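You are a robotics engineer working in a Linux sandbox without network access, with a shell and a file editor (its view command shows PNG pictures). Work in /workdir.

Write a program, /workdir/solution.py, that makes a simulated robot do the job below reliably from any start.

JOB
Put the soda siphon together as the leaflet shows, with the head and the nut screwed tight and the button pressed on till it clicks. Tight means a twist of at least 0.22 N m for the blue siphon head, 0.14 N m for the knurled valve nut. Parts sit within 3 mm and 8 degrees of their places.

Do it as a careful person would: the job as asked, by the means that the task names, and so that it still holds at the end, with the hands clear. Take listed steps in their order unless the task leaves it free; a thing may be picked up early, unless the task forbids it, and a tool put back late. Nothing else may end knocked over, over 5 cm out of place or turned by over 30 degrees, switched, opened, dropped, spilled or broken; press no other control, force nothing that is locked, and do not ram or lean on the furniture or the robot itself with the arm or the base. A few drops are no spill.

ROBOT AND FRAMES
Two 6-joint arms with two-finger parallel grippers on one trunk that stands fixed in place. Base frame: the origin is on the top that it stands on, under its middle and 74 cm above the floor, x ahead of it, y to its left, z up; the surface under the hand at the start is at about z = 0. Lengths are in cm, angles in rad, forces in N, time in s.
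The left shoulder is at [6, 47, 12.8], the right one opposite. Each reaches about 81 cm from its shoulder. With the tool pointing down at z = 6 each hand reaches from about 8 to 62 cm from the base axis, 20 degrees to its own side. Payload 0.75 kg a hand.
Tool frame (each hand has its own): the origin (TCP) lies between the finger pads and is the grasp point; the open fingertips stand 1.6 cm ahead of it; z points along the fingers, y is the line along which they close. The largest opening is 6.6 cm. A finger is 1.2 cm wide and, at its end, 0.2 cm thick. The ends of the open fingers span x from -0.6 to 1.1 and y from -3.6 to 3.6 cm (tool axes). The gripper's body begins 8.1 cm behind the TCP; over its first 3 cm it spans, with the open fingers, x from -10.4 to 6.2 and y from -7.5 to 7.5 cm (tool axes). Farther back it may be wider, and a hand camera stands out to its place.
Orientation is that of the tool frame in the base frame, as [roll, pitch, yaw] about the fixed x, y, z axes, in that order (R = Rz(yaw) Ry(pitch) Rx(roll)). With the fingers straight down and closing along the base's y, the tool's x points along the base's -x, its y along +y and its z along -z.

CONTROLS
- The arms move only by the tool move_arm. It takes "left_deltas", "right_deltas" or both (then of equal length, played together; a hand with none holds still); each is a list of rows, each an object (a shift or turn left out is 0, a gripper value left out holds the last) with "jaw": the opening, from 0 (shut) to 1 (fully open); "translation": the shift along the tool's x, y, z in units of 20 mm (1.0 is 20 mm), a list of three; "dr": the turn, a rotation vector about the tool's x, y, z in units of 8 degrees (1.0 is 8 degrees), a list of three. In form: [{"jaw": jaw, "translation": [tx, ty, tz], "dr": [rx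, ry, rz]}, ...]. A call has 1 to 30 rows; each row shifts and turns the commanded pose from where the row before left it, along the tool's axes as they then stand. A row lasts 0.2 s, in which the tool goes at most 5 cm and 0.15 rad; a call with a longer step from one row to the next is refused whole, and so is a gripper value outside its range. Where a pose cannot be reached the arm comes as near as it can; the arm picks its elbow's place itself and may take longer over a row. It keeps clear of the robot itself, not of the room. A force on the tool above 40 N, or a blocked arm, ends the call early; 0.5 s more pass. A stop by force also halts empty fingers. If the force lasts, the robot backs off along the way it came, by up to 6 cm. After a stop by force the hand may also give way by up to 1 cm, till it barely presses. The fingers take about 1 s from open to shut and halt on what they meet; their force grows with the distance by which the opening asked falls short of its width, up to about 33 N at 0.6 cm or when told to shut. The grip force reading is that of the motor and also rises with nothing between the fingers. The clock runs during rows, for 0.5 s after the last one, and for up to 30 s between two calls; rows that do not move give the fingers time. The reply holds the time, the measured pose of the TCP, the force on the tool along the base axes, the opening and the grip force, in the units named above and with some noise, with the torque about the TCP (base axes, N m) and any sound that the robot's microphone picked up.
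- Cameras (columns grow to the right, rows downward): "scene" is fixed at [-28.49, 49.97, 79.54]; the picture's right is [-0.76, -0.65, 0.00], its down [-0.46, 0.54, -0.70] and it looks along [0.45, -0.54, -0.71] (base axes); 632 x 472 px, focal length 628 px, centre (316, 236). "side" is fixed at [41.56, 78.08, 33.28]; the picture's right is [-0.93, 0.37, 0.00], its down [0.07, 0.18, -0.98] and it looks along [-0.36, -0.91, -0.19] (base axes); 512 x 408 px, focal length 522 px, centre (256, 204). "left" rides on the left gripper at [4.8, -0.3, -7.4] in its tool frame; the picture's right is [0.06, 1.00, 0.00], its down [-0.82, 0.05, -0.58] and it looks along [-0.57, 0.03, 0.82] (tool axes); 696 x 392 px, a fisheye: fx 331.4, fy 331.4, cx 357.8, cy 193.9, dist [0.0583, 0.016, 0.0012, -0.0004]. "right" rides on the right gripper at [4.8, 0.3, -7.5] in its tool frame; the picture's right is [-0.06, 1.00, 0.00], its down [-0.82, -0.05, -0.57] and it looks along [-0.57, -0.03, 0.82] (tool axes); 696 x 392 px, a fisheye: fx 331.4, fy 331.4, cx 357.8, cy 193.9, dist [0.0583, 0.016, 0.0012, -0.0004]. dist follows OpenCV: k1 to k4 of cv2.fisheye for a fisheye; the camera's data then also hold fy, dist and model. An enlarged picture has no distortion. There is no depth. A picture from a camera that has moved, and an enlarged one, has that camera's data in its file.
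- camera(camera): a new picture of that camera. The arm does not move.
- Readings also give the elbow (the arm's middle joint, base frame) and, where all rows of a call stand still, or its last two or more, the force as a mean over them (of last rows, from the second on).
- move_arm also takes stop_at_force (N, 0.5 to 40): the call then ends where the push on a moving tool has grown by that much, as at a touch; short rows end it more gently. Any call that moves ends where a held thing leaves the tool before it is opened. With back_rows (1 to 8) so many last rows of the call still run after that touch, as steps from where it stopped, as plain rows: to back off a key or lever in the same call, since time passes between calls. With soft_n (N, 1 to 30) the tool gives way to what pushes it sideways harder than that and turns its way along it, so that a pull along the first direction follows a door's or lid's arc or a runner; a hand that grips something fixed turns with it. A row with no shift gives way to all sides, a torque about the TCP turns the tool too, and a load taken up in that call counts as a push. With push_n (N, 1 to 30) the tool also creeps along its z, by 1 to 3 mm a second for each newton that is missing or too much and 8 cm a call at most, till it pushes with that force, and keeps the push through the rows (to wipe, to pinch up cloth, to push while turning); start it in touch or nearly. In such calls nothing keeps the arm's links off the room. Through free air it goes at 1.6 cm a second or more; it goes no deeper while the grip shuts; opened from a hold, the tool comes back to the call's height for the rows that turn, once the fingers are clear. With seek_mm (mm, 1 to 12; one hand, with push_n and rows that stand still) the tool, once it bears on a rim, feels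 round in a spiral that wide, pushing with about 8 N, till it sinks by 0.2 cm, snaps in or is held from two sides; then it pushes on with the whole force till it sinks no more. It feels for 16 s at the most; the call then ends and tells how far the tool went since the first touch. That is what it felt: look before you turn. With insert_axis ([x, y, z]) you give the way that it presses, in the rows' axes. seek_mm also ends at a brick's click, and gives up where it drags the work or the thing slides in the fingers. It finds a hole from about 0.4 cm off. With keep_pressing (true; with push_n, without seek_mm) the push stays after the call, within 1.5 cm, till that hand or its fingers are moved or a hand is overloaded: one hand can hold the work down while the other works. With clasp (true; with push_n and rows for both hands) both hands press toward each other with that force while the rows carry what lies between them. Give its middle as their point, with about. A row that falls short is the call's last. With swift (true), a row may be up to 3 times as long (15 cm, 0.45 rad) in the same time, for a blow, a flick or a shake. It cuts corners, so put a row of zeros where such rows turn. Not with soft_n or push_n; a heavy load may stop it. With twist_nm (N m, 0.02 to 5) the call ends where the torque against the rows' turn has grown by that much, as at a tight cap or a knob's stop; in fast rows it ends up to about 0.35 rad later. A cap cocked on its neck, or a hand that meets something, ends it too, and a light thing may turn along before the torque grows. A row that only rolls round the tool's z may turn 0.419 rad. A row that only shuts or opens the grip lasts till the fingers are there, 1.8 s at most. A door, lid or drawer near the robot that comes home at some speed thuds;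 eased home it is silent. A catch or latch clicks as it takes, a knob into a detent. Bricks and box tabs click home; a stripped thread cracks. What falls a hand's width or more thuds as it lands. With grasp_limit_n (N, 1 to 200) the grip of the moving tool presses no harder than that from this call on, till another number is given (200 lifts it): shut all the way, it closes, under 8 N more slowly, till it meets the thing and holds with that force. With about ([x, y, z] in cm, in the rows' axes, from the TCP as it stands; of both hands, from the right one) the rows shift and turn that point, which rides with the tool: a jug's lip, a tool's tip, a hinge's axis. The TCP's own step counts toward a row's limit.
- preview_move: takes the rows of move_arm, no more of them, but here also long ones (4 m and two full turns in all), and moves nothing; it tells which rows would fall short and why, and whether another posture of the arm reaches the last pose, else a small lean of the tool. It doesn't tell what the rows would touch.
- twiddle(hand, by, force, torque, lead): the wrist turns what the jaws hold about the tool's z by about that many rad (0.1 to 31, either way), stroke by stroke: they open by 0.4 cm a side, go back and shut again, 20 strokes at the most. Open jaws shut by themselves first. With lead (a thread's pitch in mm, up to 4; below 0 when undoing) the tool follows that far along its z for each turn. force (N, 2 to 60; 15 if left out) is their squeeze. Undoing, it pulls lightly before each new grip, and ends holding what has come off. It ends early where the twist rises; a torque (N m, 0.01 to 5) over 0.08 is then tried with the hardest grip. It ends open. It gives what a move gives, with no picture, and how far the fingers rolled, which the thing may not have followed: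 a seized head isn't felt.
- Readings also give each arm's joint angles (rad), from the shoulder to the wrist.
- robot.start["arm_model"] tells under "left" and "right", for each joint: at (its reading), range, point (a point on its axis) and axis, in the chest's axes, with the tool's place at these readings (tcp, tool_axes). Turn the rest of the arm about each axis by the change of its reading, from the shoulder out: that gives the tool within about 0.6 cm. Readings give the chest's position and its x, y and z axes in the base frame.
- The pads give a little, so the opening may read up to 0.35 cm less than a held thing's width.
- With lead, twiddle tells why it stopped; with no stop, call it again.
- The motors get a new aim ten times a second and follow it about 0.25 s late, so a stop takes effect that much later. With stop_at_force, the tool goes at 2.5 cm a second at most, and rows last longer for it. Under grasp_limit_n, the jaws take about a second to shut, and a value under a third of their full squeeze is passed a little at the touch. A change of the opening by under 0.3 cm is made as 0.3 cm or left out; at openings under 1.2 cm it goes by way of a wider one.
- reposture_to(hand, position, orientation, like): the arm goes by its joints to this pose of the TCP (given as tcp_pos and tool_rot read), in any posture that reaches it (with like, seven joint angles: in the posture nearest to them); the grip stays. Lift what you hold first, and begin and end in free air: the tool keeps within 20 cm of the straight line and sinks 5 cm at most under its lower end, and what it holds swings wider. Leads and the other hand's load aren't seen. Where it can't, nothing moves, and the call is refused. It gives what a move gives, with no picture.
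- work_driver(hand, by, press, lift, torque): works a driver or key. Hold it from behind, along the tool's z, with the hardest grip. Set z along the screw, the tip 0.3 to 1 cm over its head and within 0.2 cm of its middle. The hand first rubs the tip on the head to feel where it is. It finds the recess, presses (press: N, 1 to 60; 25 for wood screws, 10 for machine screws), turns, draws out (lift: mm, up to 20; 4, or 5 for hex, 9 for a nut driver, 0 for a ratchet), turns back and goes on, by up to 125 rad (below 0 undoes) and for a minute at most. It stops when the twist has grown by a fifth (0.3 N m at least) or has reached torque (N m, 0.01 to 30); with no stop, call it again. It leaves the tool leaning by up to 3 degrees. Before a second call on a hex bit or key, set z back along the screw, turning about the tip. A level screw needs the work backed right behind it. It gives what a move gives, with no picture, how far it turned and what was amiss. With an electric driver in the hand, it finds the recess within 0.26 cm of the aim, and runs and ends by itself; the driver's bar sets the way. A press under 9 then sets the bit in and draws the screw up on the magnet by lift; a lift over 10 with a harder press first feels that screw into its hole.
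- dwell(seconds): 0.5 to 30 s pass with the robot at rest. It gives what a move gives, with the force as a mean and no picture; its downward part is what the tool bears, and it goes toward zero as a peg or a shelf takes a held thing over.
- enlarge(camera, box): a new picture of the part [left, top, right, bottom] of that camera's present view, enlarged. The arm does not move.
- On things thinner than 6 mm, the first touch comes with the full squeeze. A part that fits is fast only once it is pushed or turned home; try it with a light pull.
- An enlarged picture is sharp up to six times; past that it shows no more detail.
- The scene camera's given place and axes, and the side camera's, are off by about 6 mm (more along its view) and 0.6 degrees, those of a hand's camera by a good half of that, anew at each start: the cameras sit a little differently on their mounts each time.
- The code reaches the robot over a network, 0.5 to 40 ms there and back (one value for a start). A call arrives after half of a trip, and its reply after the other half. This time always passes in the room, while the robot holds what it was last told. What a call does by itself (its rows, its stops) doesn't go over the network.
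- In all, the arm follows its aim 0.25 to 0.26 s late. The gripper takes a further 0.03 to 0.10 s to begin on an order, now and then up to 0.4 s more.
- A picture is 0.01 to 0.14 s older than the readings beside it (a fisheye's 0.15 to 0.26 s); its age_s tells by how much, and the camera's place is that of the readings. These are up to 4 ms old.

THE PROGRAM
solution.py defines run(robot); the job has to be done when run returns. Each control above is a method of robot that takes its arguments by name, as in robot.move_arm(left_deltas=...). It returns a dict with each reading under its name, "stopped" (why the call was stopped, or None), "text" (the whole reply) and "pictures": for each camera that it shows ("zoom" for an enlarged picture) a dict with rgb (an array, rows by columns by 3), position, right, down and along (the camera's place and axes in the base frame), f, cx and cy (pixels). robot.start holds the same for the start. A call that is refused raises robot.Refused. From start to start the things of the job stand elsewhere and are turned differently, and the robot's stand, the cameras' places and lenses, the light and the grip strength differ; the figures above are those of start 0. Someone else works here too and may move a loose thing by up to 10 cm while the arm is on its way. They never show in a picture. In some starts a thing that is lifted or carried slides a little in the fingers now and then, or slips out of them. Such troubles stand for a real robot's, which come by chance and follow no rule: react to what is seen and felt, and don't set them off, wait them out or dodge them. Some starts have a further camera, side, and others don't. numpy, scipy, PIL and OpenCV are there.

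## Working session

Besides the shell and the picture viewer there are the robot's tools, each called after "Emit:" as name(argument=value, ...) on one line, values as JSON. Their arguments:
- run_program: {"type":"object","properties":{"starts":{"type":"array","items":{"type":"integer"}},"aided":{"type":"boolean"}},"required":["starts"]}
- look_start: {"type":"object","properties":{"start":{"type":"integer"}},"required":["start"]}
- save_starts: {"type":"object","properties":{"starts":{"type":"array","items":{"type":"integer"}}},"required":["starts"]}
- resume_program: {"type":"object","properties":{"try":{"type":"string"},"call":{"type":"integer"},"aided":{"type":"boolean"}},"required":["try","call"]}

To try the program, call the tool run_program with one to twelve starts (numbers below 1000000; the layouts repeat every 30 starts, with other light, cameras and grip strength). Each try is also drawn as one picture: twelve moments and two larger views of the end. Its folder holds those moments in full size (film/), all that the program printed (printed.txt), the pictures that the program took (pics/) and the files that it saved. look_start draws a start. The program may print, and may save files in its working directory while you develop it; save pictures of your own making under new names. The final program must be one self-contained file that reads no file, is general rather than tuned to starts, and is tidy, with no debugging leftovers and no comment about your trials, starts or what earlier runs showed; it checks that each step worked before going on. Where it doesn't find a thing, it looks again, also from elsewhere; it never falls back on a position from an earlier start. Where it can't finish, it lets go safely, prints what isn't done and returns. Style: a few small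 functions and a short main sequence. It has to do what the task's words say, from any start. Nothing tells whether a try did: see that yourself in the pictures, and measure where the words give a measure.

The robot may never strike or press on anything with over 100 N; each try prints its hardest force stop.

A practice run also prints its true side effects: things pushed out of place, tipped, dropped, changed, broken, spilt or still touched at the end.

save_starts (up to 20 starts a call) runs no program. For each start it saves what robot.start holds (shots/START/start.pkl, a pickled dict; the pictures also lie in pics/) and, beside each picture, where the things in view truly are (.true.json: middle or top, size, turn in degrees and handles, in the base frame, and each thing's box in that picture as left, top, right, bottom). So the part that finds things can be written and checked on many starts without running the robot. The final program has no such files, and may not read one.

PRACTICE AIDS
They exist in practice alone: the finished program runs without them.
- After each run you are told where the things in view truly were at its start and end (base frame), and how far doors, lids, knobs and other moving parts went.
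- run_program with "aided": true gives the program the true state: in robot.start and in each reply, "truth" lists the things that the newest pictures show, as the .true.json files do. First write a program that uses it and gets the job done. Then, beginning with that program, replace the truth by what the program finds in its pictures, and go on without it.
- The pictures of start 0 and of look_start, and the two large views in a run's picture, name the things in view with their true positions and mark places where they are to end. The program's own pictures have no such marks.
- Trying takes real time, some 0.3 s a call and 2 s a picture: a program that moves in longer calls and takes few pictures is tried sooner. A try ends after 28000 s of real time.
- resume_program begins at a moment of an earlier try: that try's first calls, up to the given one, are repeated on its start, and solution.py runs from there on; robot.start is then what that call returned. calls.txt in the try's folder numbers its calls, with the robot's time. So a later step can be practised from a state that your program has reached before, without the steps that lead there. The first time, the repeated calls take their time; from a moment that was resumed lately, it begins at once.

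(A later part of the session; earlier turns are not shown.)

```bash
cd /workdir; cat src/02_arm.py; sed -n 1,140p src/05_shapes.py
```

```text
# ---------------------------------------------------------------- the arms

OPEN = 6.6
STIFFNESS = np.array([43.0, 265.0, 227.0, 10.0, 37.0, 10.4])  # of the joints, N m / rad
FIRMNESS = 22.0  # of a hand that presses down, N / cm


class Arm:
    """One arm. Joint angles and poses are the true ones: the readings plus the calibrated offsets."""

    def __init__(self, robot, side):
        self.robot, self.side = robot, side
        self.offsets = np.zeros(6)
        self.mount = np.zeros(6)  # the camera's shift and turn on its mount, tool axes
        self.way = np.zeros(6)  # which way each joint last went
        self.held = None  # the part in the hand, in the tool's frame
        self.source = None  # where that part was taken from, and how the tool was turned there
        self.load = 0.0  # the downward force on the hand
        self.squeeze = 200  # the most that the fingers may press with
        self.wall = 57.0  # how far out to its side there is room
        self.heard = ""
        self.note(robot.start)
        self.goal = self.q
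        self.aim = self.q  # what the motors are told

    def note(self, reply):
        self.reply = reply
        R = Rotation.from_euler("xyz", reply[self.side + "_tool_rot"]).as_matrix()
        near = np.delete(reply[self.side + "_joint angles"], 2)
        self.read = inverse(self.side, np.array(reply[self.side + "_tcp_pos"]), R, near)
        if self.read is None or np.abs(self.read - near).max() > 0.02:
            self.read = near
        self.opening = reply[self.side + "_opening"]
        self.strain = np.linalg.norm(reply[self.side + "_force"])
        self.torque = -R[:, 2] @ reply[self.side + "_moment"]
        self.heard += reply.get("heard") or ""

    def order(self, control, **arguments):
        try:
            self.note(control(**arguments))
        except self.robot.Refused as refusal:
            raise Trouble(f"the {self.side} arm refused a move: {refusal}") from None

    @property
    def q(self):
        return self.read + self.offsets

    @property
    def pose(self):
        return forward(self.side, self.q)

    @property
    def push(self):
        """The force with which the hand presses down, going by how far it stays above its goal."""
        return FIRMNESS * (self.pose[0][2] - forward(self.side, self.goal)[0][2])

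    @property
    def carried(self):
        """The part in the hand, in the base frame."""
        return self.held.moved(*self.pose[::-1])

    def recalibrate(self, offsets, mount):
        self.aim, self.goal = self.aim + offsets - self.offsets, self.goal + offsets - self.offsets
        self.offsets, self.mount = offsets, mount

    def lag(self, q, push=0.0):
        """How far the aim has to lie beyond a joint's goal: against sag or for a push, and against friction each way."""
        g = gravity_torque(self.side, q)
        carried = jacobian(self.side, q)[2] * (self.load - push) / 100 / STIFFNESS
        sag = np.array([0, -2.8 * g[1] - 2, -7, 0, -6 * g[4], 0]) / 1000 + carried
        return sag, np.array([3.5, 9.5 + abs(g[1]), 8.5, 3, 5, 3.5]) / 1000

    def reposture(self, aim):
        """Tells the motors an absolute aim, which makes it known again after a stop."""
        p, R = forward(self.side, aim - self.offsets)
        self.order(self.robot.reposture_to, hand=self.side, position=p.tolist(),
                   orientation=Rotation.from_matrix(R).as_euler("xyz").tolist(),
                   like=np.insert(aim - self.offsets, 2, 0.0).tolist())
        self.aim = aim

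    def rows(self, aims):
        """The rows of move_arm that lead through these aims."""
        rows, (p0, R0) = [], forward(self.side, self.aim - self.offsets)
        for aim in aims:
            p1, R1 = forward(self.side, aim - self.offsets)
            rows.append({"translation": (R0.T @ (p1 - p0) / 2).tolist(),
                         "dr": (np.degrees(turn_vector(R0.T @ R1)) / 8).tolist()})
            p0, R0 = p1, R1
        return rows

    def send(self, aims, width=None):
        """Moves through the aims, a row each, or more where a row would be too long."""
        steps, aims = zip([self.aim, *aims], aims), []
        for a, b in steps:
            (p0, R0), (p1, R1) = forward(self.side, a - self.offsets), forward(self.side, b - self.offsets)
            count = int(max(np.linalg.norm(p1 - p0) / 4.5, np.linalg.norm(turn_vector(R0.T @ R1)) / 0.144)) + 1
            aims.extend(np.linspace(a, b, count + 1)[1:])
        for first in range(0, len(aims), 30):
            part = aims[first:first + 30]
            rows = self.rows(part)
            if width is not None:
                rows[0]["jaw"] = float(np.clip(width / OPEN, 0, 1))
            self.order(self.robot.move_arm, grasp_limit_n=self.squeeze, **{self.side + "_deltas": rows})
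            self.aim = part[-1]
            if self.reply["stopped"]:
                self.aim = self.goal = self.q
                raise Trouble(f"the {self.side} arm was stopped: {self.reply['stopped']}")

    def follow(self, path, width=None):
        """Goes along a path of joint angles, leading each joint by its lag."""
        aims, turned_at = [], self.q
        for q in path:
            ahead = q - turned_at
            self.way = np.where(np.abs(ahead) > 0.0015, np.sign(ahead), self.way)
            turned_at = np.where(ahead * self.way > 0, q, turned_at)
            sag, friction = self.lag(q)
            aims.append(q + sag + self.way * friction)
        self.goal = path[-1]
        self.send(aims, width)

    def swing_path(self, start, end, pace=1.0):
        reach = np.linalg.norm(forward(self.side, end)[0] - forward(self.side, start)[0])
        change = np.abs(end - start)
        steps = max(reach / 2.5, (change[0] + abs(sum((end - start)[[1, 2, 4]])) + change[3] + change[5]) / 0.115,
                    change[:3].max() / 0.055) / pace
        return [start + (end - start) * f for f in eased(steps)]

    def line_path(self, start, p, R, speed=8.0):
        """A straight way for the tool, at `speed` cm/s; None if the joints don't allow it."""
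        p0, R0 = forward(self.side, start)
        swivel = turn_vector(R0.T @ R)
        path = [start]
        for f in eased(max(np.linalg.norm(p - p0) / (0.2 * speed), np.linalg.norm(swivel) / 0.1)):
            q = inverse(self.side, p0 + (p - p0) * f, R0 @ turn(swivel * f), path[-1])
            if not within_limits(q, -0.03) or np.abs(q - path[-1]).max() > 0.5:
                return None
            path.append(q)
        return path[1:]

    def line(self, p, R=None, speed=8.0, width=None):
        path = self.line_path(self.goal, p, forward(self.side, self.goal)[1] if R is None else R, speed)
        if path is None:
            raise Trouble(f"the {self.side} arm can't reach {np.round(p, 1)}")
        self.follow(path, width)

    def settle(self, tolerance=0.04, tries=6):
        """Nudges the joints that friction has left off their goal, till the tool is within the tolerance."""
        for _ in range(tries):
            miss = self.goal - self.q
            twist = jacobian(self.side, self.q) @ miss
            if np.linalg.norm(twist[:3]) < tolerance and np.linalg.norm(twist[3:]) < max(0.012, tolerance / 10):
                break
            sag, friction = self.lag(self.goal)
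            now, off = self.aim - self.q, np.abs(miss) > 0.0009
            edge = sag + 0.8 * np.sign(miss) * friction
            lead = np.where(miss > 0, np.maximum(now, edge), np.minimum(now, edge))
            aim = np.where(off, self.goal + np.clip(lead, sag - 3 * friction, sag + 3 * friction), self.aim)
            self.way = np.where(off, np.sign(miss), self.way)
            self.send([(self.aim + aim) / 2, aim])
        return np.linalg.norm(forward(self.side, self.goal)[0] - self.pose[0])

    def press(self, force, floor=0.0):
        """Goes straight down till the hand stands and bears this force; False if the TCP gets to the floor first."""
        p, sunk = forward(self.side, self.goal)[0], 0.0
        for _ in range(30):
            z = self.pose[0][2]
            if z < floor:
                break
            if sunk < 0.1 and self.push > force - 1.5 or self.strain > 35:
                return True
            p = p - np.clip((force - self.push) / FIRMNESS, 0.1, 0.4) * UP
            self.line(p, speed=4)
            sunk = z - self.pose[0][2]
            log(f"[{P.n}] press {force} z {self.pose[0][2]:.2f} e {self.pose[0] - p} push {self.push:.0f} F {self.reply[self.side + '_force']}")
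        return False

    def bear_down(self, force, path):
        """Pushes down with a force all along a path. Only the elbow is led against its friction, so that the hand
        does not pull sideways."""
        self.goal, self.way = path[-1], np.eye(6)[2]
        lags = [self.lag(q, force) for q in path]
        self.send([q + sag + self.way * friction for q, (sag, friction) in zip(path, lags)])

    def shove(self, force):
        """Pushes on what the hand bears on with this force, till it sinks no more."""
        for _ in range(5):
            z = self.pose[0][2]
            self.bear_down(force, [self.q] * 2)
            log(f"[{P.n}] shove {force} p {self.pose[0]} F {self.reply[self.side + '_force']}")
            if self.pose[0][2] > z - 0.08:
                break

    def ease_off(self):
        """Takes the push and the twist off the hand, where it is."""
        self.load, self.goal = 0.0, self.q
        self.send([self.goal + self.lag(self.goal)[0]])

    def jaws(self, width):
        """Opens or shuts the fingers to a width, waits for them, and returns the opening."""
        self.send([self.aim] * 4, width)
        return self.opening

    def look(self):
        self.wide = View(self.robot.camera(camera=self.side)["pictures"][self.side], self)
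        return self.wide

    def zoom(self, point, span):
        """An enlarged picture that shows a ball `span` wide round a point."""
        lens = self.wide
        lens.read = self.read
        lens.place(self.offsets, self.mount)
        (u, v), (height, width) = lens.project(point), lens.rgb.shape[:2]
        half = np.clip(lens.focal[0] * span / 2 / np.linalg.norm(point - lens.c), height / 12, height / 2)
        u, v = np.clip(u, half, width - half), np.clip(v, half, height - half)
        box = [int(np.ceil(u - half)), int(np.ceil(v - half)), int(u + half), int(v + half)]
        return View(self.robot.enlarge(camera=self.side, box=box)["pictures"]["zoom"], self)


# ---------------------------------------------------------------- the parts' shapes, and fitting them to pictures

class Shape:
    """A round part. `outline` runs round its section as (radius, height), up the outside and down the
    inside; a third item marks a corner that shows as a line."""

    CELL = 0.02

    def __init__(self, outline):
        self.corners = np.array([c[:2] for c in outline], float)
        self.crease = np.array([len(c) > 2 for c in outline])
        self.sides = np.roll(self.corners, -1, axis=0) - self.corners
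        self.normals = unit(self.sides[:, ::-1] * [1, -1])
        self.radius, self.height = self.corners.max(axis=0)
        section = np.zeros((int(self.height / self.CELL) + 5, int(self.radius / self.CELL) + 5), np.uint8)
        corners = self.corners / self.CELL + [0, 2] - [10, 0] * (self.corners[:, :1] == 0)
        cv2.fillPoly(section, [np.round(corners).astype(np.int32)], 1)
        self.section = cv2.erode(section, np.ones((5, 5))) > 0
        slices = np.array_split(section[2:-2], int(np.ceil(self.height / 1.5)))
        half = self.height / len(slices) / 2
        self.balls = [((2 * k + 1) * half, np.hypot(half, np.nonzero(rows)[1].max() * self.CELL))
                      for k, rows in enumerate(slices)]

    def holds(self, radius, height):
        rows, columns = self.section.shape
        return self.section[np.clip(height / self.CELL + 2.5, 0, rows - 1).astype(int),
                            np.clip(radius / self.CELL + 0.5, 0, columns - 1).astype(int)]

    def edges(self, eye, spacing):
        """Points on the rims and outlines seen from `eye`, and the edges' directions there."""
        points, ways, azimuth, reach = [], [], bearing(eye), np.hypot(eye[0], eye[1]) + 1e-9
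        for k, (r, z) in enumerate(self.corners):
            a = np.linspace(-np.pi, np.pi, int(2 * np.pi * np.sqrt(r) / spacing), endpoint=False)
            faces = [nr * (reach * np.cos(a) - r) + nz * (eye[2] - z) > 0 for nr, nz in self.normals[[k - 1, k]]]
            a = a[(faces[0] != faces[1]) | (faces[0] & self.crease[k])] + azimuth
            points.append(np.c_[r * np.cos(a), r * np.sin(a), np.full(len(a), z)])
            ways.append(np.c_[-np.sin(a), np.cos(a), np.zeros(len(a))])
            (nr, nz), (dr, dz) = self.normals[k], self.sides[k]
            cosine = (r - nz * (eye[2] - z) / nr) / reach if nr > 0.05 else 2
            if abs(cosine) < 1:
                n = int(min(np.hypot(dr, dz), 1.5 * np.sqrt(np.hypot(dr, dz))) / spacing)
                f = (np.arange(n)[:, None] + 0.5) / max(n, 1)
                for a in azimuth + np.arccos(cosine) * np.array([-1, 1]):
                    way = np.array([dr * np.cos(a), dr * np.sin(a), dz])
                    points.append([r * np.cos(a), r * np.sin(a), z] + f * way)
                    ways.append(np.tile(unit(way), (n, 1)))
        return np.vstack(points), np.vstack(ways)


LINE = True
SHAPES = {
    "bottle": Shape([(0, 0), (4.8, 0, LINE), (4.8, 1.7, LINE), (4.65, 1.8), (4.65, 11.6), (4.4, 13.0), (3.6, 14.2),
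                     (1.76, 15.3, LINE), (1.76, 17.5, LINE), (1.24, 17.5, LINE), (1.1, 17.3), (1.1, 15.0), (0, 15.0)]),
    "tube": Shape([(0, 0), (0.5, 0, LINE), (0.5, 14.85), (1.05, 15.6), (1.05, 16.05), (1.46, 16.05, LINE),
                   (1.46, 16.5, LINE), (0.61, 16.5), (0.61, 17.4), (0.46, 17.6), (0.33, 17.6, LINE), (0, 17.6)]),
    "seal": Shape([(0.66, 0, LINE), (1.42, 0), (1.5, 0.08), (1.5, 0.82), (1.42, 0.9), (0.66, 0.9, LINE)]),
    "head": Shape([(1.95, 0, LINE), (2.4, 0, LINE), (2.4, 2.6), (2.05, 3.5), (1.75, 5.0), (1.5, 5.45, LINE),
                   (1.05, 5.45, LINE), (1.05, 6.6, LINE), (0.72, 6.6, LINE), (0.68, 4.2), (0, 4.2),
                   (0, 2.8), (1.85, 2.8)]),
    "pin": Shape([(0, 0), (0.45, 0), (0.56, 0.12), (0.56, 1.95, LINE), (0.3, 1.95), (0.3, 4.5), (0.2, 4.7, LINE),
                  (0, 4.7)]),
    "nut": Shape([(1.07, 0, LINE), (1.47, 0, LINE), (1.56, 0.09), (1.56, 1.5, LINE), (1.38, 1.7, LINE), (0.36, 1.7, LINE),
                  (0.38, 1.4, LINE), (1.04, 1.4)]),
    "button": Shape([(0.4, 0, LINE), (1.3, 0, LINE), (1.3, 1.3), (1.1, 1.62, LINE), (0, 1.65), (0, 1.0), (0.3, 1.0)]),
}


SPOUT = np.array([(2.6, 4.4), (3.8, 4.4), (4.6, 3.7), (5.3, 2.5)])  # its middle line: radius, height on the head


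class Part:
    """A part's place: the middle of its underside, and the way its axis points. `layers` names the part itself
    and what has been fitted onto it, with their heights; `spout` is the way the head's spout points."""

    def __init__(self, name, p, axis=UP, layers=None, spout=None):
        self.name, self.p, self.axis = name, np.array(p, float), unit(np.array(axis, float))
        self.layers, self.spout, self.quality = dict(layers or {name: 0.0}), spout, 0.0
        self.shape = SHAPES[name]

    def at(self, height):
        return self.p + height * self.axis

    @property
    def height(self):
        return max(level + SHAPES[name].height for name, level in self.layers.items())

    @property
    def middle(self):
        return self.at(self.height / 2)

    @property
    def top(self):
        return self.at(self.height)

    @property
    def tilt(self):
        return np.arccos(np.clip(self.axis[2], -1, 1))

    @property
    def lying(self):
        return 0.5 < self.tilt < 2.6

    @property
    def lowest(self):
        return self.p[2] + (self.shape.corners @ [-np.sin(self.tilt), self.axis[2]]).min()

    def moved(self, R, shift):
        return Part(self.name, R @ self.p + shift, R @ self.axis, self.layers,
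                    None if self.spout is None else R @ self.spout)

    def polar(self, points):
        offset = points - self.p
        height = offset @ self.axis
        return np.sqrt(np.maximum(np.sum(offset ** 2, axis=-1) - height ** 2, 0)), height

    def holds(self, points):
        radius, height = self.polar(points)
        return np.any([SHAPES[name].holds(radius, height - level) for name, level in self.layers.items()], axis=0)

    def spout_line(self, way):
        return self.at(self.layers["head"] + SPOUT[:, 1:]) + SPOUT[:, :1] * way

    def balls(self):
        """Balls (x, y, z, radius) that enclose the part."""
        balls = [[*self.at(level + z), r] for name, level in self.layers.items() for z, r in SHAPES[name].balls]
        if "head" in self.layers:
            ways = circle(self.axis, 10) if self.spout is None else [self.spout]
            balls += [[*point, 1.0] for way in ways for point in self.spout_line(way)[1:]]
        return np.array(balls)

    def edges(self, view, blockers):
        """The part's edges that the view can show: points and their directions."""
        R = np.array([*circle(self.axis, 4)[:2], self.axis]).T
        layers = [(SHAPES[name].edges((view.c - self.at(level)) @ R, 0.07), level) for name, level in self.layers.items()]
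        points = np.vstack([self.at(level) + points @ R.T for (points, _), level in layers])
        ways = np.vstack([ways @ R.T for (_, ways), _ in layers])
        uv = view.project(points)
        shown = np.all((uv > 6) & (uv < np.array(view.rgb.shape[1::-1]) - 7), axis=1)
        points, ways = points[shown], ways[shown]
        steps = np.geomspace(0.06, np.linalg.norm(view.c - points, axis=1), 90, axis=1)
```

```bash
cd /workdir; cat src/06_finding.py src/07_routes.py; cat t39.py; cat ed.py final.py
```

```text
# ---------------------------------------------------------------- finding the parts by their colours

def ring(radius, z, n=6):
    return [(radius * np.cos(a), radius * np.sin(a), z) for a in np.arange(n) * 2 * np.pi / n]


# For each part, the colours seen at points round its foot: (toward the camera, sideways, up).
LOOKS = {
    "head": [("blue", ring(1.5, 2.3) + [(0, 0, 2.3)]), ("blue", [(0, 0, 2.3)]), ("wood", ring(7, 2.3))],
    "bottle": [("blue", [(4.8, 0, 0.8), (3.7, 3.1, 0.8), (3.7, -3.1, 0.8), (2, 4.3, 0.8), (2, -4.3, 0.8)]),
               ("pale", [(0, 0, 16.5), (0, 0, 14)]), ("pale", [(0, 2.7, 13.3)]), ("pale", [(0, -2.7, 13.3)]),
               ("no blue", [(6.3, 0, 0), (4.5, 4.5, 0), (4.5, -4.5, 0)])],
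    "tube": [("bright", ring(0.9, 16.9)), ("pale", ring(0.9, 16.9)), ("no bright", ring(2.8, 16.5, 8)),
             ("pale", [(0, 0, z) for z in range(5, 16, 2)]), ("no pale", ring(2, 4))],
    "button": [("deep red", ring(0.7, 1.3)), ("red", [(0, 0, 1.3)]), ("wood", ring(2.6, 0.8))],
    "seal": [("red", ring(1.05, 0.8)), ("no deep red", ring(0.5, 0.8)), ("wood", ring(2.6, 0.4))],
    "pin": [("brass", [(0, 0, z) for z in (5, 5.6, 6.5, 7.3, 8.1)])],
    "nut": [("pale", ring(0.95, 1.6, 3)), ("pale", ring(-0.95, 1.6, 3)), ("wood", ring(2.8, 0.8, 8))],
}
FALLEN_LOOKS = dict(LOOKS, tube=[("pale", ring(0.6, 1.4) + [(0, 0, 1.4)]), ("no pale", ring(3.2, 1.0, 10))],
                    pin=[("brass", ring(0.3, 0.6) + [(0, 0, 0.6)])])
CLOSE_LOOKS = dict(FALLEN_LOOKS, bottle=[("pale", ring(3.4, 12.8, 8)), ("pale", ring(1.5, 17.5)),
                                         ("no pale", ring(7.0, 11.0, 10))])
# The fallen bottle's looks, round its middle: (toward its neck, sideways, up).
FALLEN_BOTTLE = [("blue", [(-7.9, 0, 9.4), (-7.9, 2.4, 8.8), (-7.9, -2.4, 8.8)]), ("no blue", [(-5.8, 0, 9.3)]),
                 ("pale", [(x, 0, 8.5) for x in (-5, -2, 1, 4)]), ("pale", [(7.6, 0, 5.5)]),
                 ("no pale", [(8, 4, 4.7), (8, -4, 4.7), (11, 0, 4.7), (0, 6.5, 4.7), (0, -6.5, 4.7)])]
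GLARE = 248  # from this value on, a picture's red is cut off and tells nothing


def learn_colours(arm, views):
    """Notes which pixels the open fingers cover, and how the table's wood looks to this camera."""
    red = np.sort([view.rgb[..., 0] for view in views], axis=0)[-2]
    arm.unhidden = cv2.erode(np.float32(red > 0.55 * np.median(red[:100])), np.ones((7, 7)))
    table = Plan(1.0, (0, -30), (28, 30)).grid
    wood = np.vstack([view.sample(view.rgb, table)[view.sample(arm.unhidden, table) > 0.5] for view in views])
    arm.wood, arm.wood_blue = np.median(chroma(wood[wood[:, 0] < GLARE]), axis=0), np.median(wood[:, 2])


def colour(view, name):
    """How surely each pixel has a colour, from 0 to 1."""
    if not hasattr(view, "colours"):
        rgb = cv2.GaussianBlur(view.rgb, (0, 0), 0.8)
        (a, b), glare = np.moveaxis(chroma(rgb) - view.arm.wood, -1, 0), rgb[..., 0] >= GLARE
        a = a - glare * np.median(np.r_[a[glare & (np.abs(b) < 0.08)], np.zeros(2000)])
        grey = np.where(glare, (-b - 0.14) / 0.08, (-a - 0.1) / 0.1)
        ramps = [(a - 0.15) / 0.15, (a - 0.45) / 0.2, (-b - 0.4) / 0.2, (b - 0.15) / 0.2, grey,
                 (rgb[..., 2] / view.arm.wood_blue - 1.3) / 0.4]
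        red, deep, blue, brass, grey, bright = np.clip(ramps, 0, 1).astype(np.float32)
        view.colours = {"red": red, "deep red": deep, "blue": blue, "brass": brass, "pale": grey * (1 - blue),
                        "bright": bright * (1 - blue), "wood": 1 - np.max([red, blue, brass, grey], axis=0)}
    return 1 - view.colours[name[3:]] if name.startswith("no ") else view.colours[name]


def likeness(views, looks, plan, way=None):
    """For each place on the plan, how well the views agree that a thing of these looks stands there, or lies there
    pointing this way."""
    seen, agree = np.zeros((2, len(looks), *plan.x.shape))
    for view in views:
        foot = plan.grid
        toward = unit((view.c - foot) * [1, 1, 0] + 1e-6) if way is None else way
        sideways = np.cross(UP, toward)
        weight = np.clip(40 / np.linalg.norm(view.c - foot, axis=-1), 0, 1) ** 3
        for k, (name, probes) in enumerate(looks):
            image = np.dstack([view.arm.unhidden, view.arm.unhidden * colour(view, name)])
            total = sum(view.sample(image, foot + x * toward + y * sideways + z * UP) for x, y, z in probes)
            seen[k] += weight * total[..., 0] / len(probes)
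            agree[k] += weight * total[..., 1] / len(probes)
    return np.prod(agree / (seen + 0.3), axis=0)


def likely_places(views, looks, plan, count, way=None):
    """The best places for a thing of these looks, each with its likeness."""
    score, places = cv2.GaussianBlur(likeness(views, looks, plan, way), (0, 0), 0.6), []
    for _ in range(count):
        row, column = np.unravel_index(np.argmax(score), score.shape)
        places.append((plan.points([column, row]), score[row, column]))
        score[np.hypot(plan.x - plan.x[row, column], plan.y - plan.y[row, column]) < 3.5] = 0
    return places


def fallen_bottle(views, plan):
    """The likeliest way for the bottle to lie on its side, in a list; an empty one if nothing looks like it."""
    place, score, way = max(((*likely_places(views, FALLEN_BOTTLE, plan, 1, way)[0], way) for way in circle(UP, 36)),
                            key=lambda option: option[1])
    log("fallen", place, score, way)
    return [Part("bottle", at_height(place, 4.8) - 8.75 * way, way)] if score > 0.02 else []
# ---------------------------------------------------------------- keeping clear of things

def balls_along(start, end, radius, spacing=2.5):
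    points = np.linspace(start, end, int(np.linalg.norm(np.subtract(end, start)) / spacing) + 2)
    return np.c_[points, np.full(len(points), radius)]


MAST = np.vstack([[0, 0, 2.5, 5.7], [0, 0, 6.5, 4.5], balls_along((0, 0, 8), (-14, 0, 50), 2.5)])
PLINTH = np.vstack([[*(z * UP + 9.3 * way), 2.1] for way in circle(UP, 24) for z in (2.0, 6.5)]
                   + [[0, 0, 11, 7], balls_along((-9, 0, 2), (-15, 0, 2), 8)])
PLINTHS = np.vstack([PLINTH + [*shoulder[:2], 0, 0] for shoulder in SHOULDER.values()])
FINGER_BOXES = np.array([[(-0.6, -0.8, 0.0), (1.1, 0.8, 1.6)], [(-1.2, -1.6, -2.0), (1.7, 1.6, 0.0)],
                         [(-1.8, -2.4, -4.0), (2.1, 2.4, -2.0)], [(-2.3, -3.2, -6.0), (2.5, 3.2, -4.0)],
                         [(-2.7, -4.0, -8.1), (2.7, 4.0, -6.0)]])  # tool frame, with the fingers shut
BODY_BOXES = np.array([[(-4, -7.5, -11.5), (4, 7.5, -8.1)], [(-4, -4, -23), (4, 4, -8.1)],
                       [(0, -1.7, -9.5), (6.4, 1.7, -6.2)], [(-10.4, -3, -14), (0, 3, -8.1)],
                       [(-13, -3, -15), (0, 3, -10.5)]])
HAND_BOXES = np.vstack([FINGER_BOXES + np.array([[0, -OPEN / 2, 0], [0, OPEN / 2, 0]]), BODY_BOXES])
HAND_MIDDLES, HAND_HALVES = HAND_BOXES.mean(axis=1), np.diff(HAND_BOXES, axis=1)[:, 0] / 2


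def arm_balls(arm):
    p, R, joints, _ = chain(arm.side, arm.q)
    return np.vstack([balls_along(joints[1], joints[2], 5, 4), balls_along(joints[2], joints[3], 5, 4),
                      balls_along(joints[3], p, 5, 4), [*(p + R @ [-2, 0, -11]), 11]])


def block_balls(tube, pin):
    """Balls that fill the block in which the dip tube and the pin stand."""
    R = about_z(bearing(tube - pin))
    return np.array([[*(at_height((tube + pin) / 2, z) + R @ [x, y, 0]), 1.3]
                     for x in np.linspace(-4.8, 4.8, 7) for y in (-1.8, 0, 1.8) for z in (1.0, 3.0)])


def wood_seen(views, plan):
    """For each place on the plan, how many views show it, and how many of them show wood there."""
    return sum(view.sample(np.dstack([view.arm.unhidden, view.arm.unhidden * colour(view, "wood")]), plan.grid)
               for view in views).transpose(2, 0, 1)


def table_end(views, side):
    """How far out to one side the wood goes; a wall may stand there."""
    plan = Plan(1.0, (19, -70), (33, 70.5))
    seen, wood = wood_seen([view for view in views if view.arm.side == side], plan).sum(axis=2)
    out = plan.y[:, 0] * np.sign(SHOULDER[side][1])
    bare = out[(out > 56) & (wood < 0.5 * seen + 0.1)]
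    return bare.min() - 1 if len(bare) else 57.0


def leaflet_balls(views):
    """Balls over what hides the wood at the table's far and near side, taken to slope up like the leaflet."""
    plan = Plan(1.0, (-22, -42), (58, 42))
    seen, wood = wood_seen(views, plan)
    covered = ndimage.binary_opening(wood < 0.2 * seen + 0.01, np.ones((14, 4)))
    depth = np.cumsum(covered & (plan.x > 24), axis=1) + np.cumsum((covered & (plan.x < -6))[:, ::-1], axis=1)[:, ::-1]
    height = np.minimum(1.4 * ndimage.maximum_filter(depth, (3, 1)), 28)
    tops = np.stack([plan.x, plan.y, height - 1.5], axis=-1)[::2][height[::2] > 0]
    tops = tops[np.abs(tops[:, 0] - 15) < 40]
    return np.c_[tops, np.full(len(tops), 1.2)]


def segment_distance(points, start, end):
    along = np.clip((points - start) @ (end - start) / np.sum((end - start) ** 2), 0, 1)
    return np.linalg.norm(points - start - along[:, None] * (end - start), axis=1)


def clearance(arm, q, balls, held=None):
    """The least gap from the arm, and the part in its hand, to the balls, the table and the wall."""
    if q is None:
        return -np.inf
    p, R, joints, _ = chain(arm.side, q)
    balls = balls[np.linalg.norm(balls[:, :3] - (p + joints[3]) / 2, axis=1) < 32]
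    local = (balls[:, :3] - p) @ R
    gaps = np.linalg.norm(np.maximum(np.abs(local[:, None] - HAND_MIDDLES) - HAND_HALVES, 0), axis=-1).min(axis=1)
    gaps = np.minimum(gaps, segment_distance(balls[:, :3], joints[2], joints[3]) - 4)
    if held is not None:
        radius, height = held.polar(local)
        widest = 6.0 if held.name == "head" else held.shape.radius
        beyond = np.maximum([radius - widest, np.abs(height - held.height / 2) - held.height / 2], 0)
        gaps = np.minimum(gaps, np.hypot(*beyond) + 0.7)
    table = (p[2] + HAND_MIDDLES @ R[2] - HAND_HALVES @ np.abs(R[2]))[3:].min()
    wall = arm.wall - max(abs(joints[2, 1]) + 6, abs(joints[3, 1]) + 10, abs(p[1]) + 13)
    return min((gaps - balls[:, 3]).min(initial=9), table, wall)


def leg(side, start, end, speed):
    """Joint angles, row by row, from one stance to another; None if the joints don't allow it."""
    change = end - start
    length = np.linalg.norm([change[0] * max(start[1], end[1]), change[1], change[2]])
    path = []
    for f in eased(max(length / (0.2 * speed), np.hypot(change[0] + change[3], change[4]) / 0.12)):
        q = inverse(side, *stance_pose(side, start + change * f))
        if not within_limits(q) or q[4] < 0.2 or path and np.abs(q - path[-1]).max() > 0.4:
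            return None
        path.append(q)
    return path


def raised(side, numbers, z):
    """The stance at least z high, drawn in as far as that needs."""
    numbers = np.array([*numbers[:2], max(z, numbers[2]), *numbers[3:]])
    while numbers[1] > 15 and posture(side, *stance_pose(side, numbers)) is None:
        numbers[1] -= 2
    return numbers


def detours(side, start, end, laden):
    """Lists of stances to pass on the way, the more direct ones first. A laden hand goes round things if it can."""
    random, lowest = np.random.default_rng(0), min(start[2], end[2])

    def aside(z):
        return raised(side, start + (end - start) * random.random(5) + random.normal(0, [0.2, 8, 0, 0, 0]), z)

    yield []
    for _ in range(40 * laden):
        yield from ([aside(lowest)], [aside(lowest), aside(lowest)])
    for z in np.arange(lowest + 3, 44, 3):
        up, over = raised(side, start, z), raised(side, end, z)
        yield from ([raised(side, (start + end) / 2, z)], [up], [over], [up, over])
        for stop in [aside(z) for _ in range(12)]:
            yield from ([stop], [up, stop, over])


def route(arm, p, R, balls, speed):
    """Joint angles, row by row, that take the tool to a pose and keep clear of the balls; None if there are none."""
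    side = arm.side
    start, end = stance(side, *forward(side, arm.goal)), stance(side, p, R)
    ends = [clearance(arm, q, balls, arm.held) for q in (arm.goal, inverse(side, p, R))]
    for margin in (2.0, 1.0, 0.3):
        for stops in detours(side, start, end, arm.held is not None):
            stops = [start, *stops, end]
            legs = [leg(side, a, b, speed) for a, b in zip(stops, stops[1:]) if np.abs(a - b).max() > 1e-6]
            if None in legs:
                continue
            path = sum(legs, [])
            needs = np.minimum(margin, np.minimum(ends[0] - 0.2 + 0.15 * np.arange(len(path)),
                                                  ends[1] - 0.2 + 0.15 * np.arange(len(path))[::-1]))
            if all(clearance(arm, q, balls, arm.held) > need for q, need in zip(path, needs)):
                return path or [arm.goal]
    return None
# offline planning with a dropped part: t39.py name mode first last
import sys
ARGS=sys.argv[1:]; sys.argv=['x']; __name__='x'
exec(open('t16.py').read())
def dropped(b,name,mode,rng):
    P0=b.parts[name]; o=b.balls(without=name)
    for _ in range(3000):
        d=about_z(rng.uniform(0,6.3))[:,0]; ax=about_z(rng.uniform(0,6.3))[:,0]
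        if mode=='block': c=at_height(P0.p+d*rng.uniform(0,2),0)
        else: c=at_height(P0.p+d*rng.uniform(0,12 if name in IN_BLOCK else 20 if name=='bottle' else 7),0)
        if mode=='up': Q=Part(name,c)
        elif mode=='down': Q=Part(name,at_height(c,P0.height),-UP)
        else:
            tilt,z=LYING.get(name,(1.57,4.8)); ax=about_z(rng.uniform(0,6.3))@about_y(tilt)@UP
            Q=Part(name,at_height(c-ax*P0.height/2,z+4*(mode=='block')),ax,spout=unit(np.cross(UP,ax)) if name=='head' else None)
        q=Q.balls()
        if mode=='block' or -5<c[0]<38 and abs(c[1])<38 and (np.linalg.norm(o[:,None,:3]-q[None,:,:3],axis=-1)-o[:,None,3]-q[None,:,3]).min()>-0.3: b.parts[name]=Q; return Q
target,mode=ARGS[:2]
for n in range(int(ARGS[2]),int(ARGS[3])+1):
    RNG=np.random.default_rng(n); b=make(n%30,RNG,0); S.clear(); t0=time.time()
    try:
        if target=='bottle': Q=dropped(b,'bottle',mode,RNG); S.append('drop(%.0f,%.0f) %.0f'%(*Q.middle[:2],np.degrees(bearing(Q.axis))))
        bring(b,'bottle')
        for name in list(SEATS)[1:]*(target!='bottle'):
            if name==target:
                if RNG.random()<.5: bring(b,name)
                S.clear(); Q=dropped(b,name,mode,RNG); S.append('drop(%.0f,%.0f)'%tuple(Q.middle[:2]))
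            fetch(b,name)
            h=fitting_heading(b); route0(b.main,*sighting_pose(b.main.held,b.parts['bottle'],h),b.balls(),10)
            b.main.held=None; b.parts['bottle'].layers[name]=SEATS[name]
            if name==target: break
    except Trouble as e: S.append('FAIL '+str(e))
    print(n,' '.join(s for s in S if s),'| %.0fs'%(time.time()-t0),flush=True)
def sub(f,a,b):
    f='/workdir/src/'+f; import glob; f=glob.glob(f+'*')[0]
    s=open(f).read(); assert s.count(a)==1,(f,a,s.count(a)); open(f,'w').write(s.replace(a,b))
def between(f,a,b,new):
    "replace from the start of a up to the start of b"
    import glob; f=glob.glob('/workdir/src/'+f+'*')[0]
    s=open(f).read(); assert s.count(a)==1,(f,a,s.count(a)); i=s.index(a); j=len(s) if b is None else s.index(b,i+1); open(f,'w').write(s[:i]+new+s[j:])
# builds the tidy solution.py from src (drops dev statements)
import glob,re,ast
parts=[]
for f in sorted(glob.glob('/workdir/src/[01]*.py')):
    lines=[l for l in open(f).read().split('\n') if not re.match(r'\s*(log|show|checkpoint)\(',l)]
    parts.append('\n'.join(lines).strip('\n'))
s='\n\n\n'.join(parts)+'\n'
s=re.sub(r'\n{4,}','\n\n\n',s)
tree=ast.parse(s)
names={n.id for n in ast.walk(tree) if isinstance(n,ast.Name)}
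assert not names&{'log','show','checkpoint','P','terr','open'},names&{'log','show','checkpoint','P','terr','open'}
open('/workdir/solution.py','w').write(s)
used=[n.id for n in ast.walk(tree) if isinstance(n,ast.Name) and isinstance(n.ctx,ast.Load)]+[n.attr for n in ast.walk(tree) if isinstance(n,ast.Attribute) and isinstance(n.ctx,ast.Load)]
defs=[n.name for n in ast.walk(tree) if isinstance(n,(ast.FunctionDef,ast.ClassDef))]+[n.id for n in ast.walk(tree) if isinstance(n,ast.Name) and isinstance(n.ctx,ast.Store)]+[n.attr for n in ast.walk(tree) if isinstance(n,ast.Attribute) and isinstance(n.ctx,ast.Store)]
print('unused:',sorted({d for d in defs if d not in used}))
print(len(s.split('\n')),'lines; longest',max(map(len,s.split('\n'))))
```

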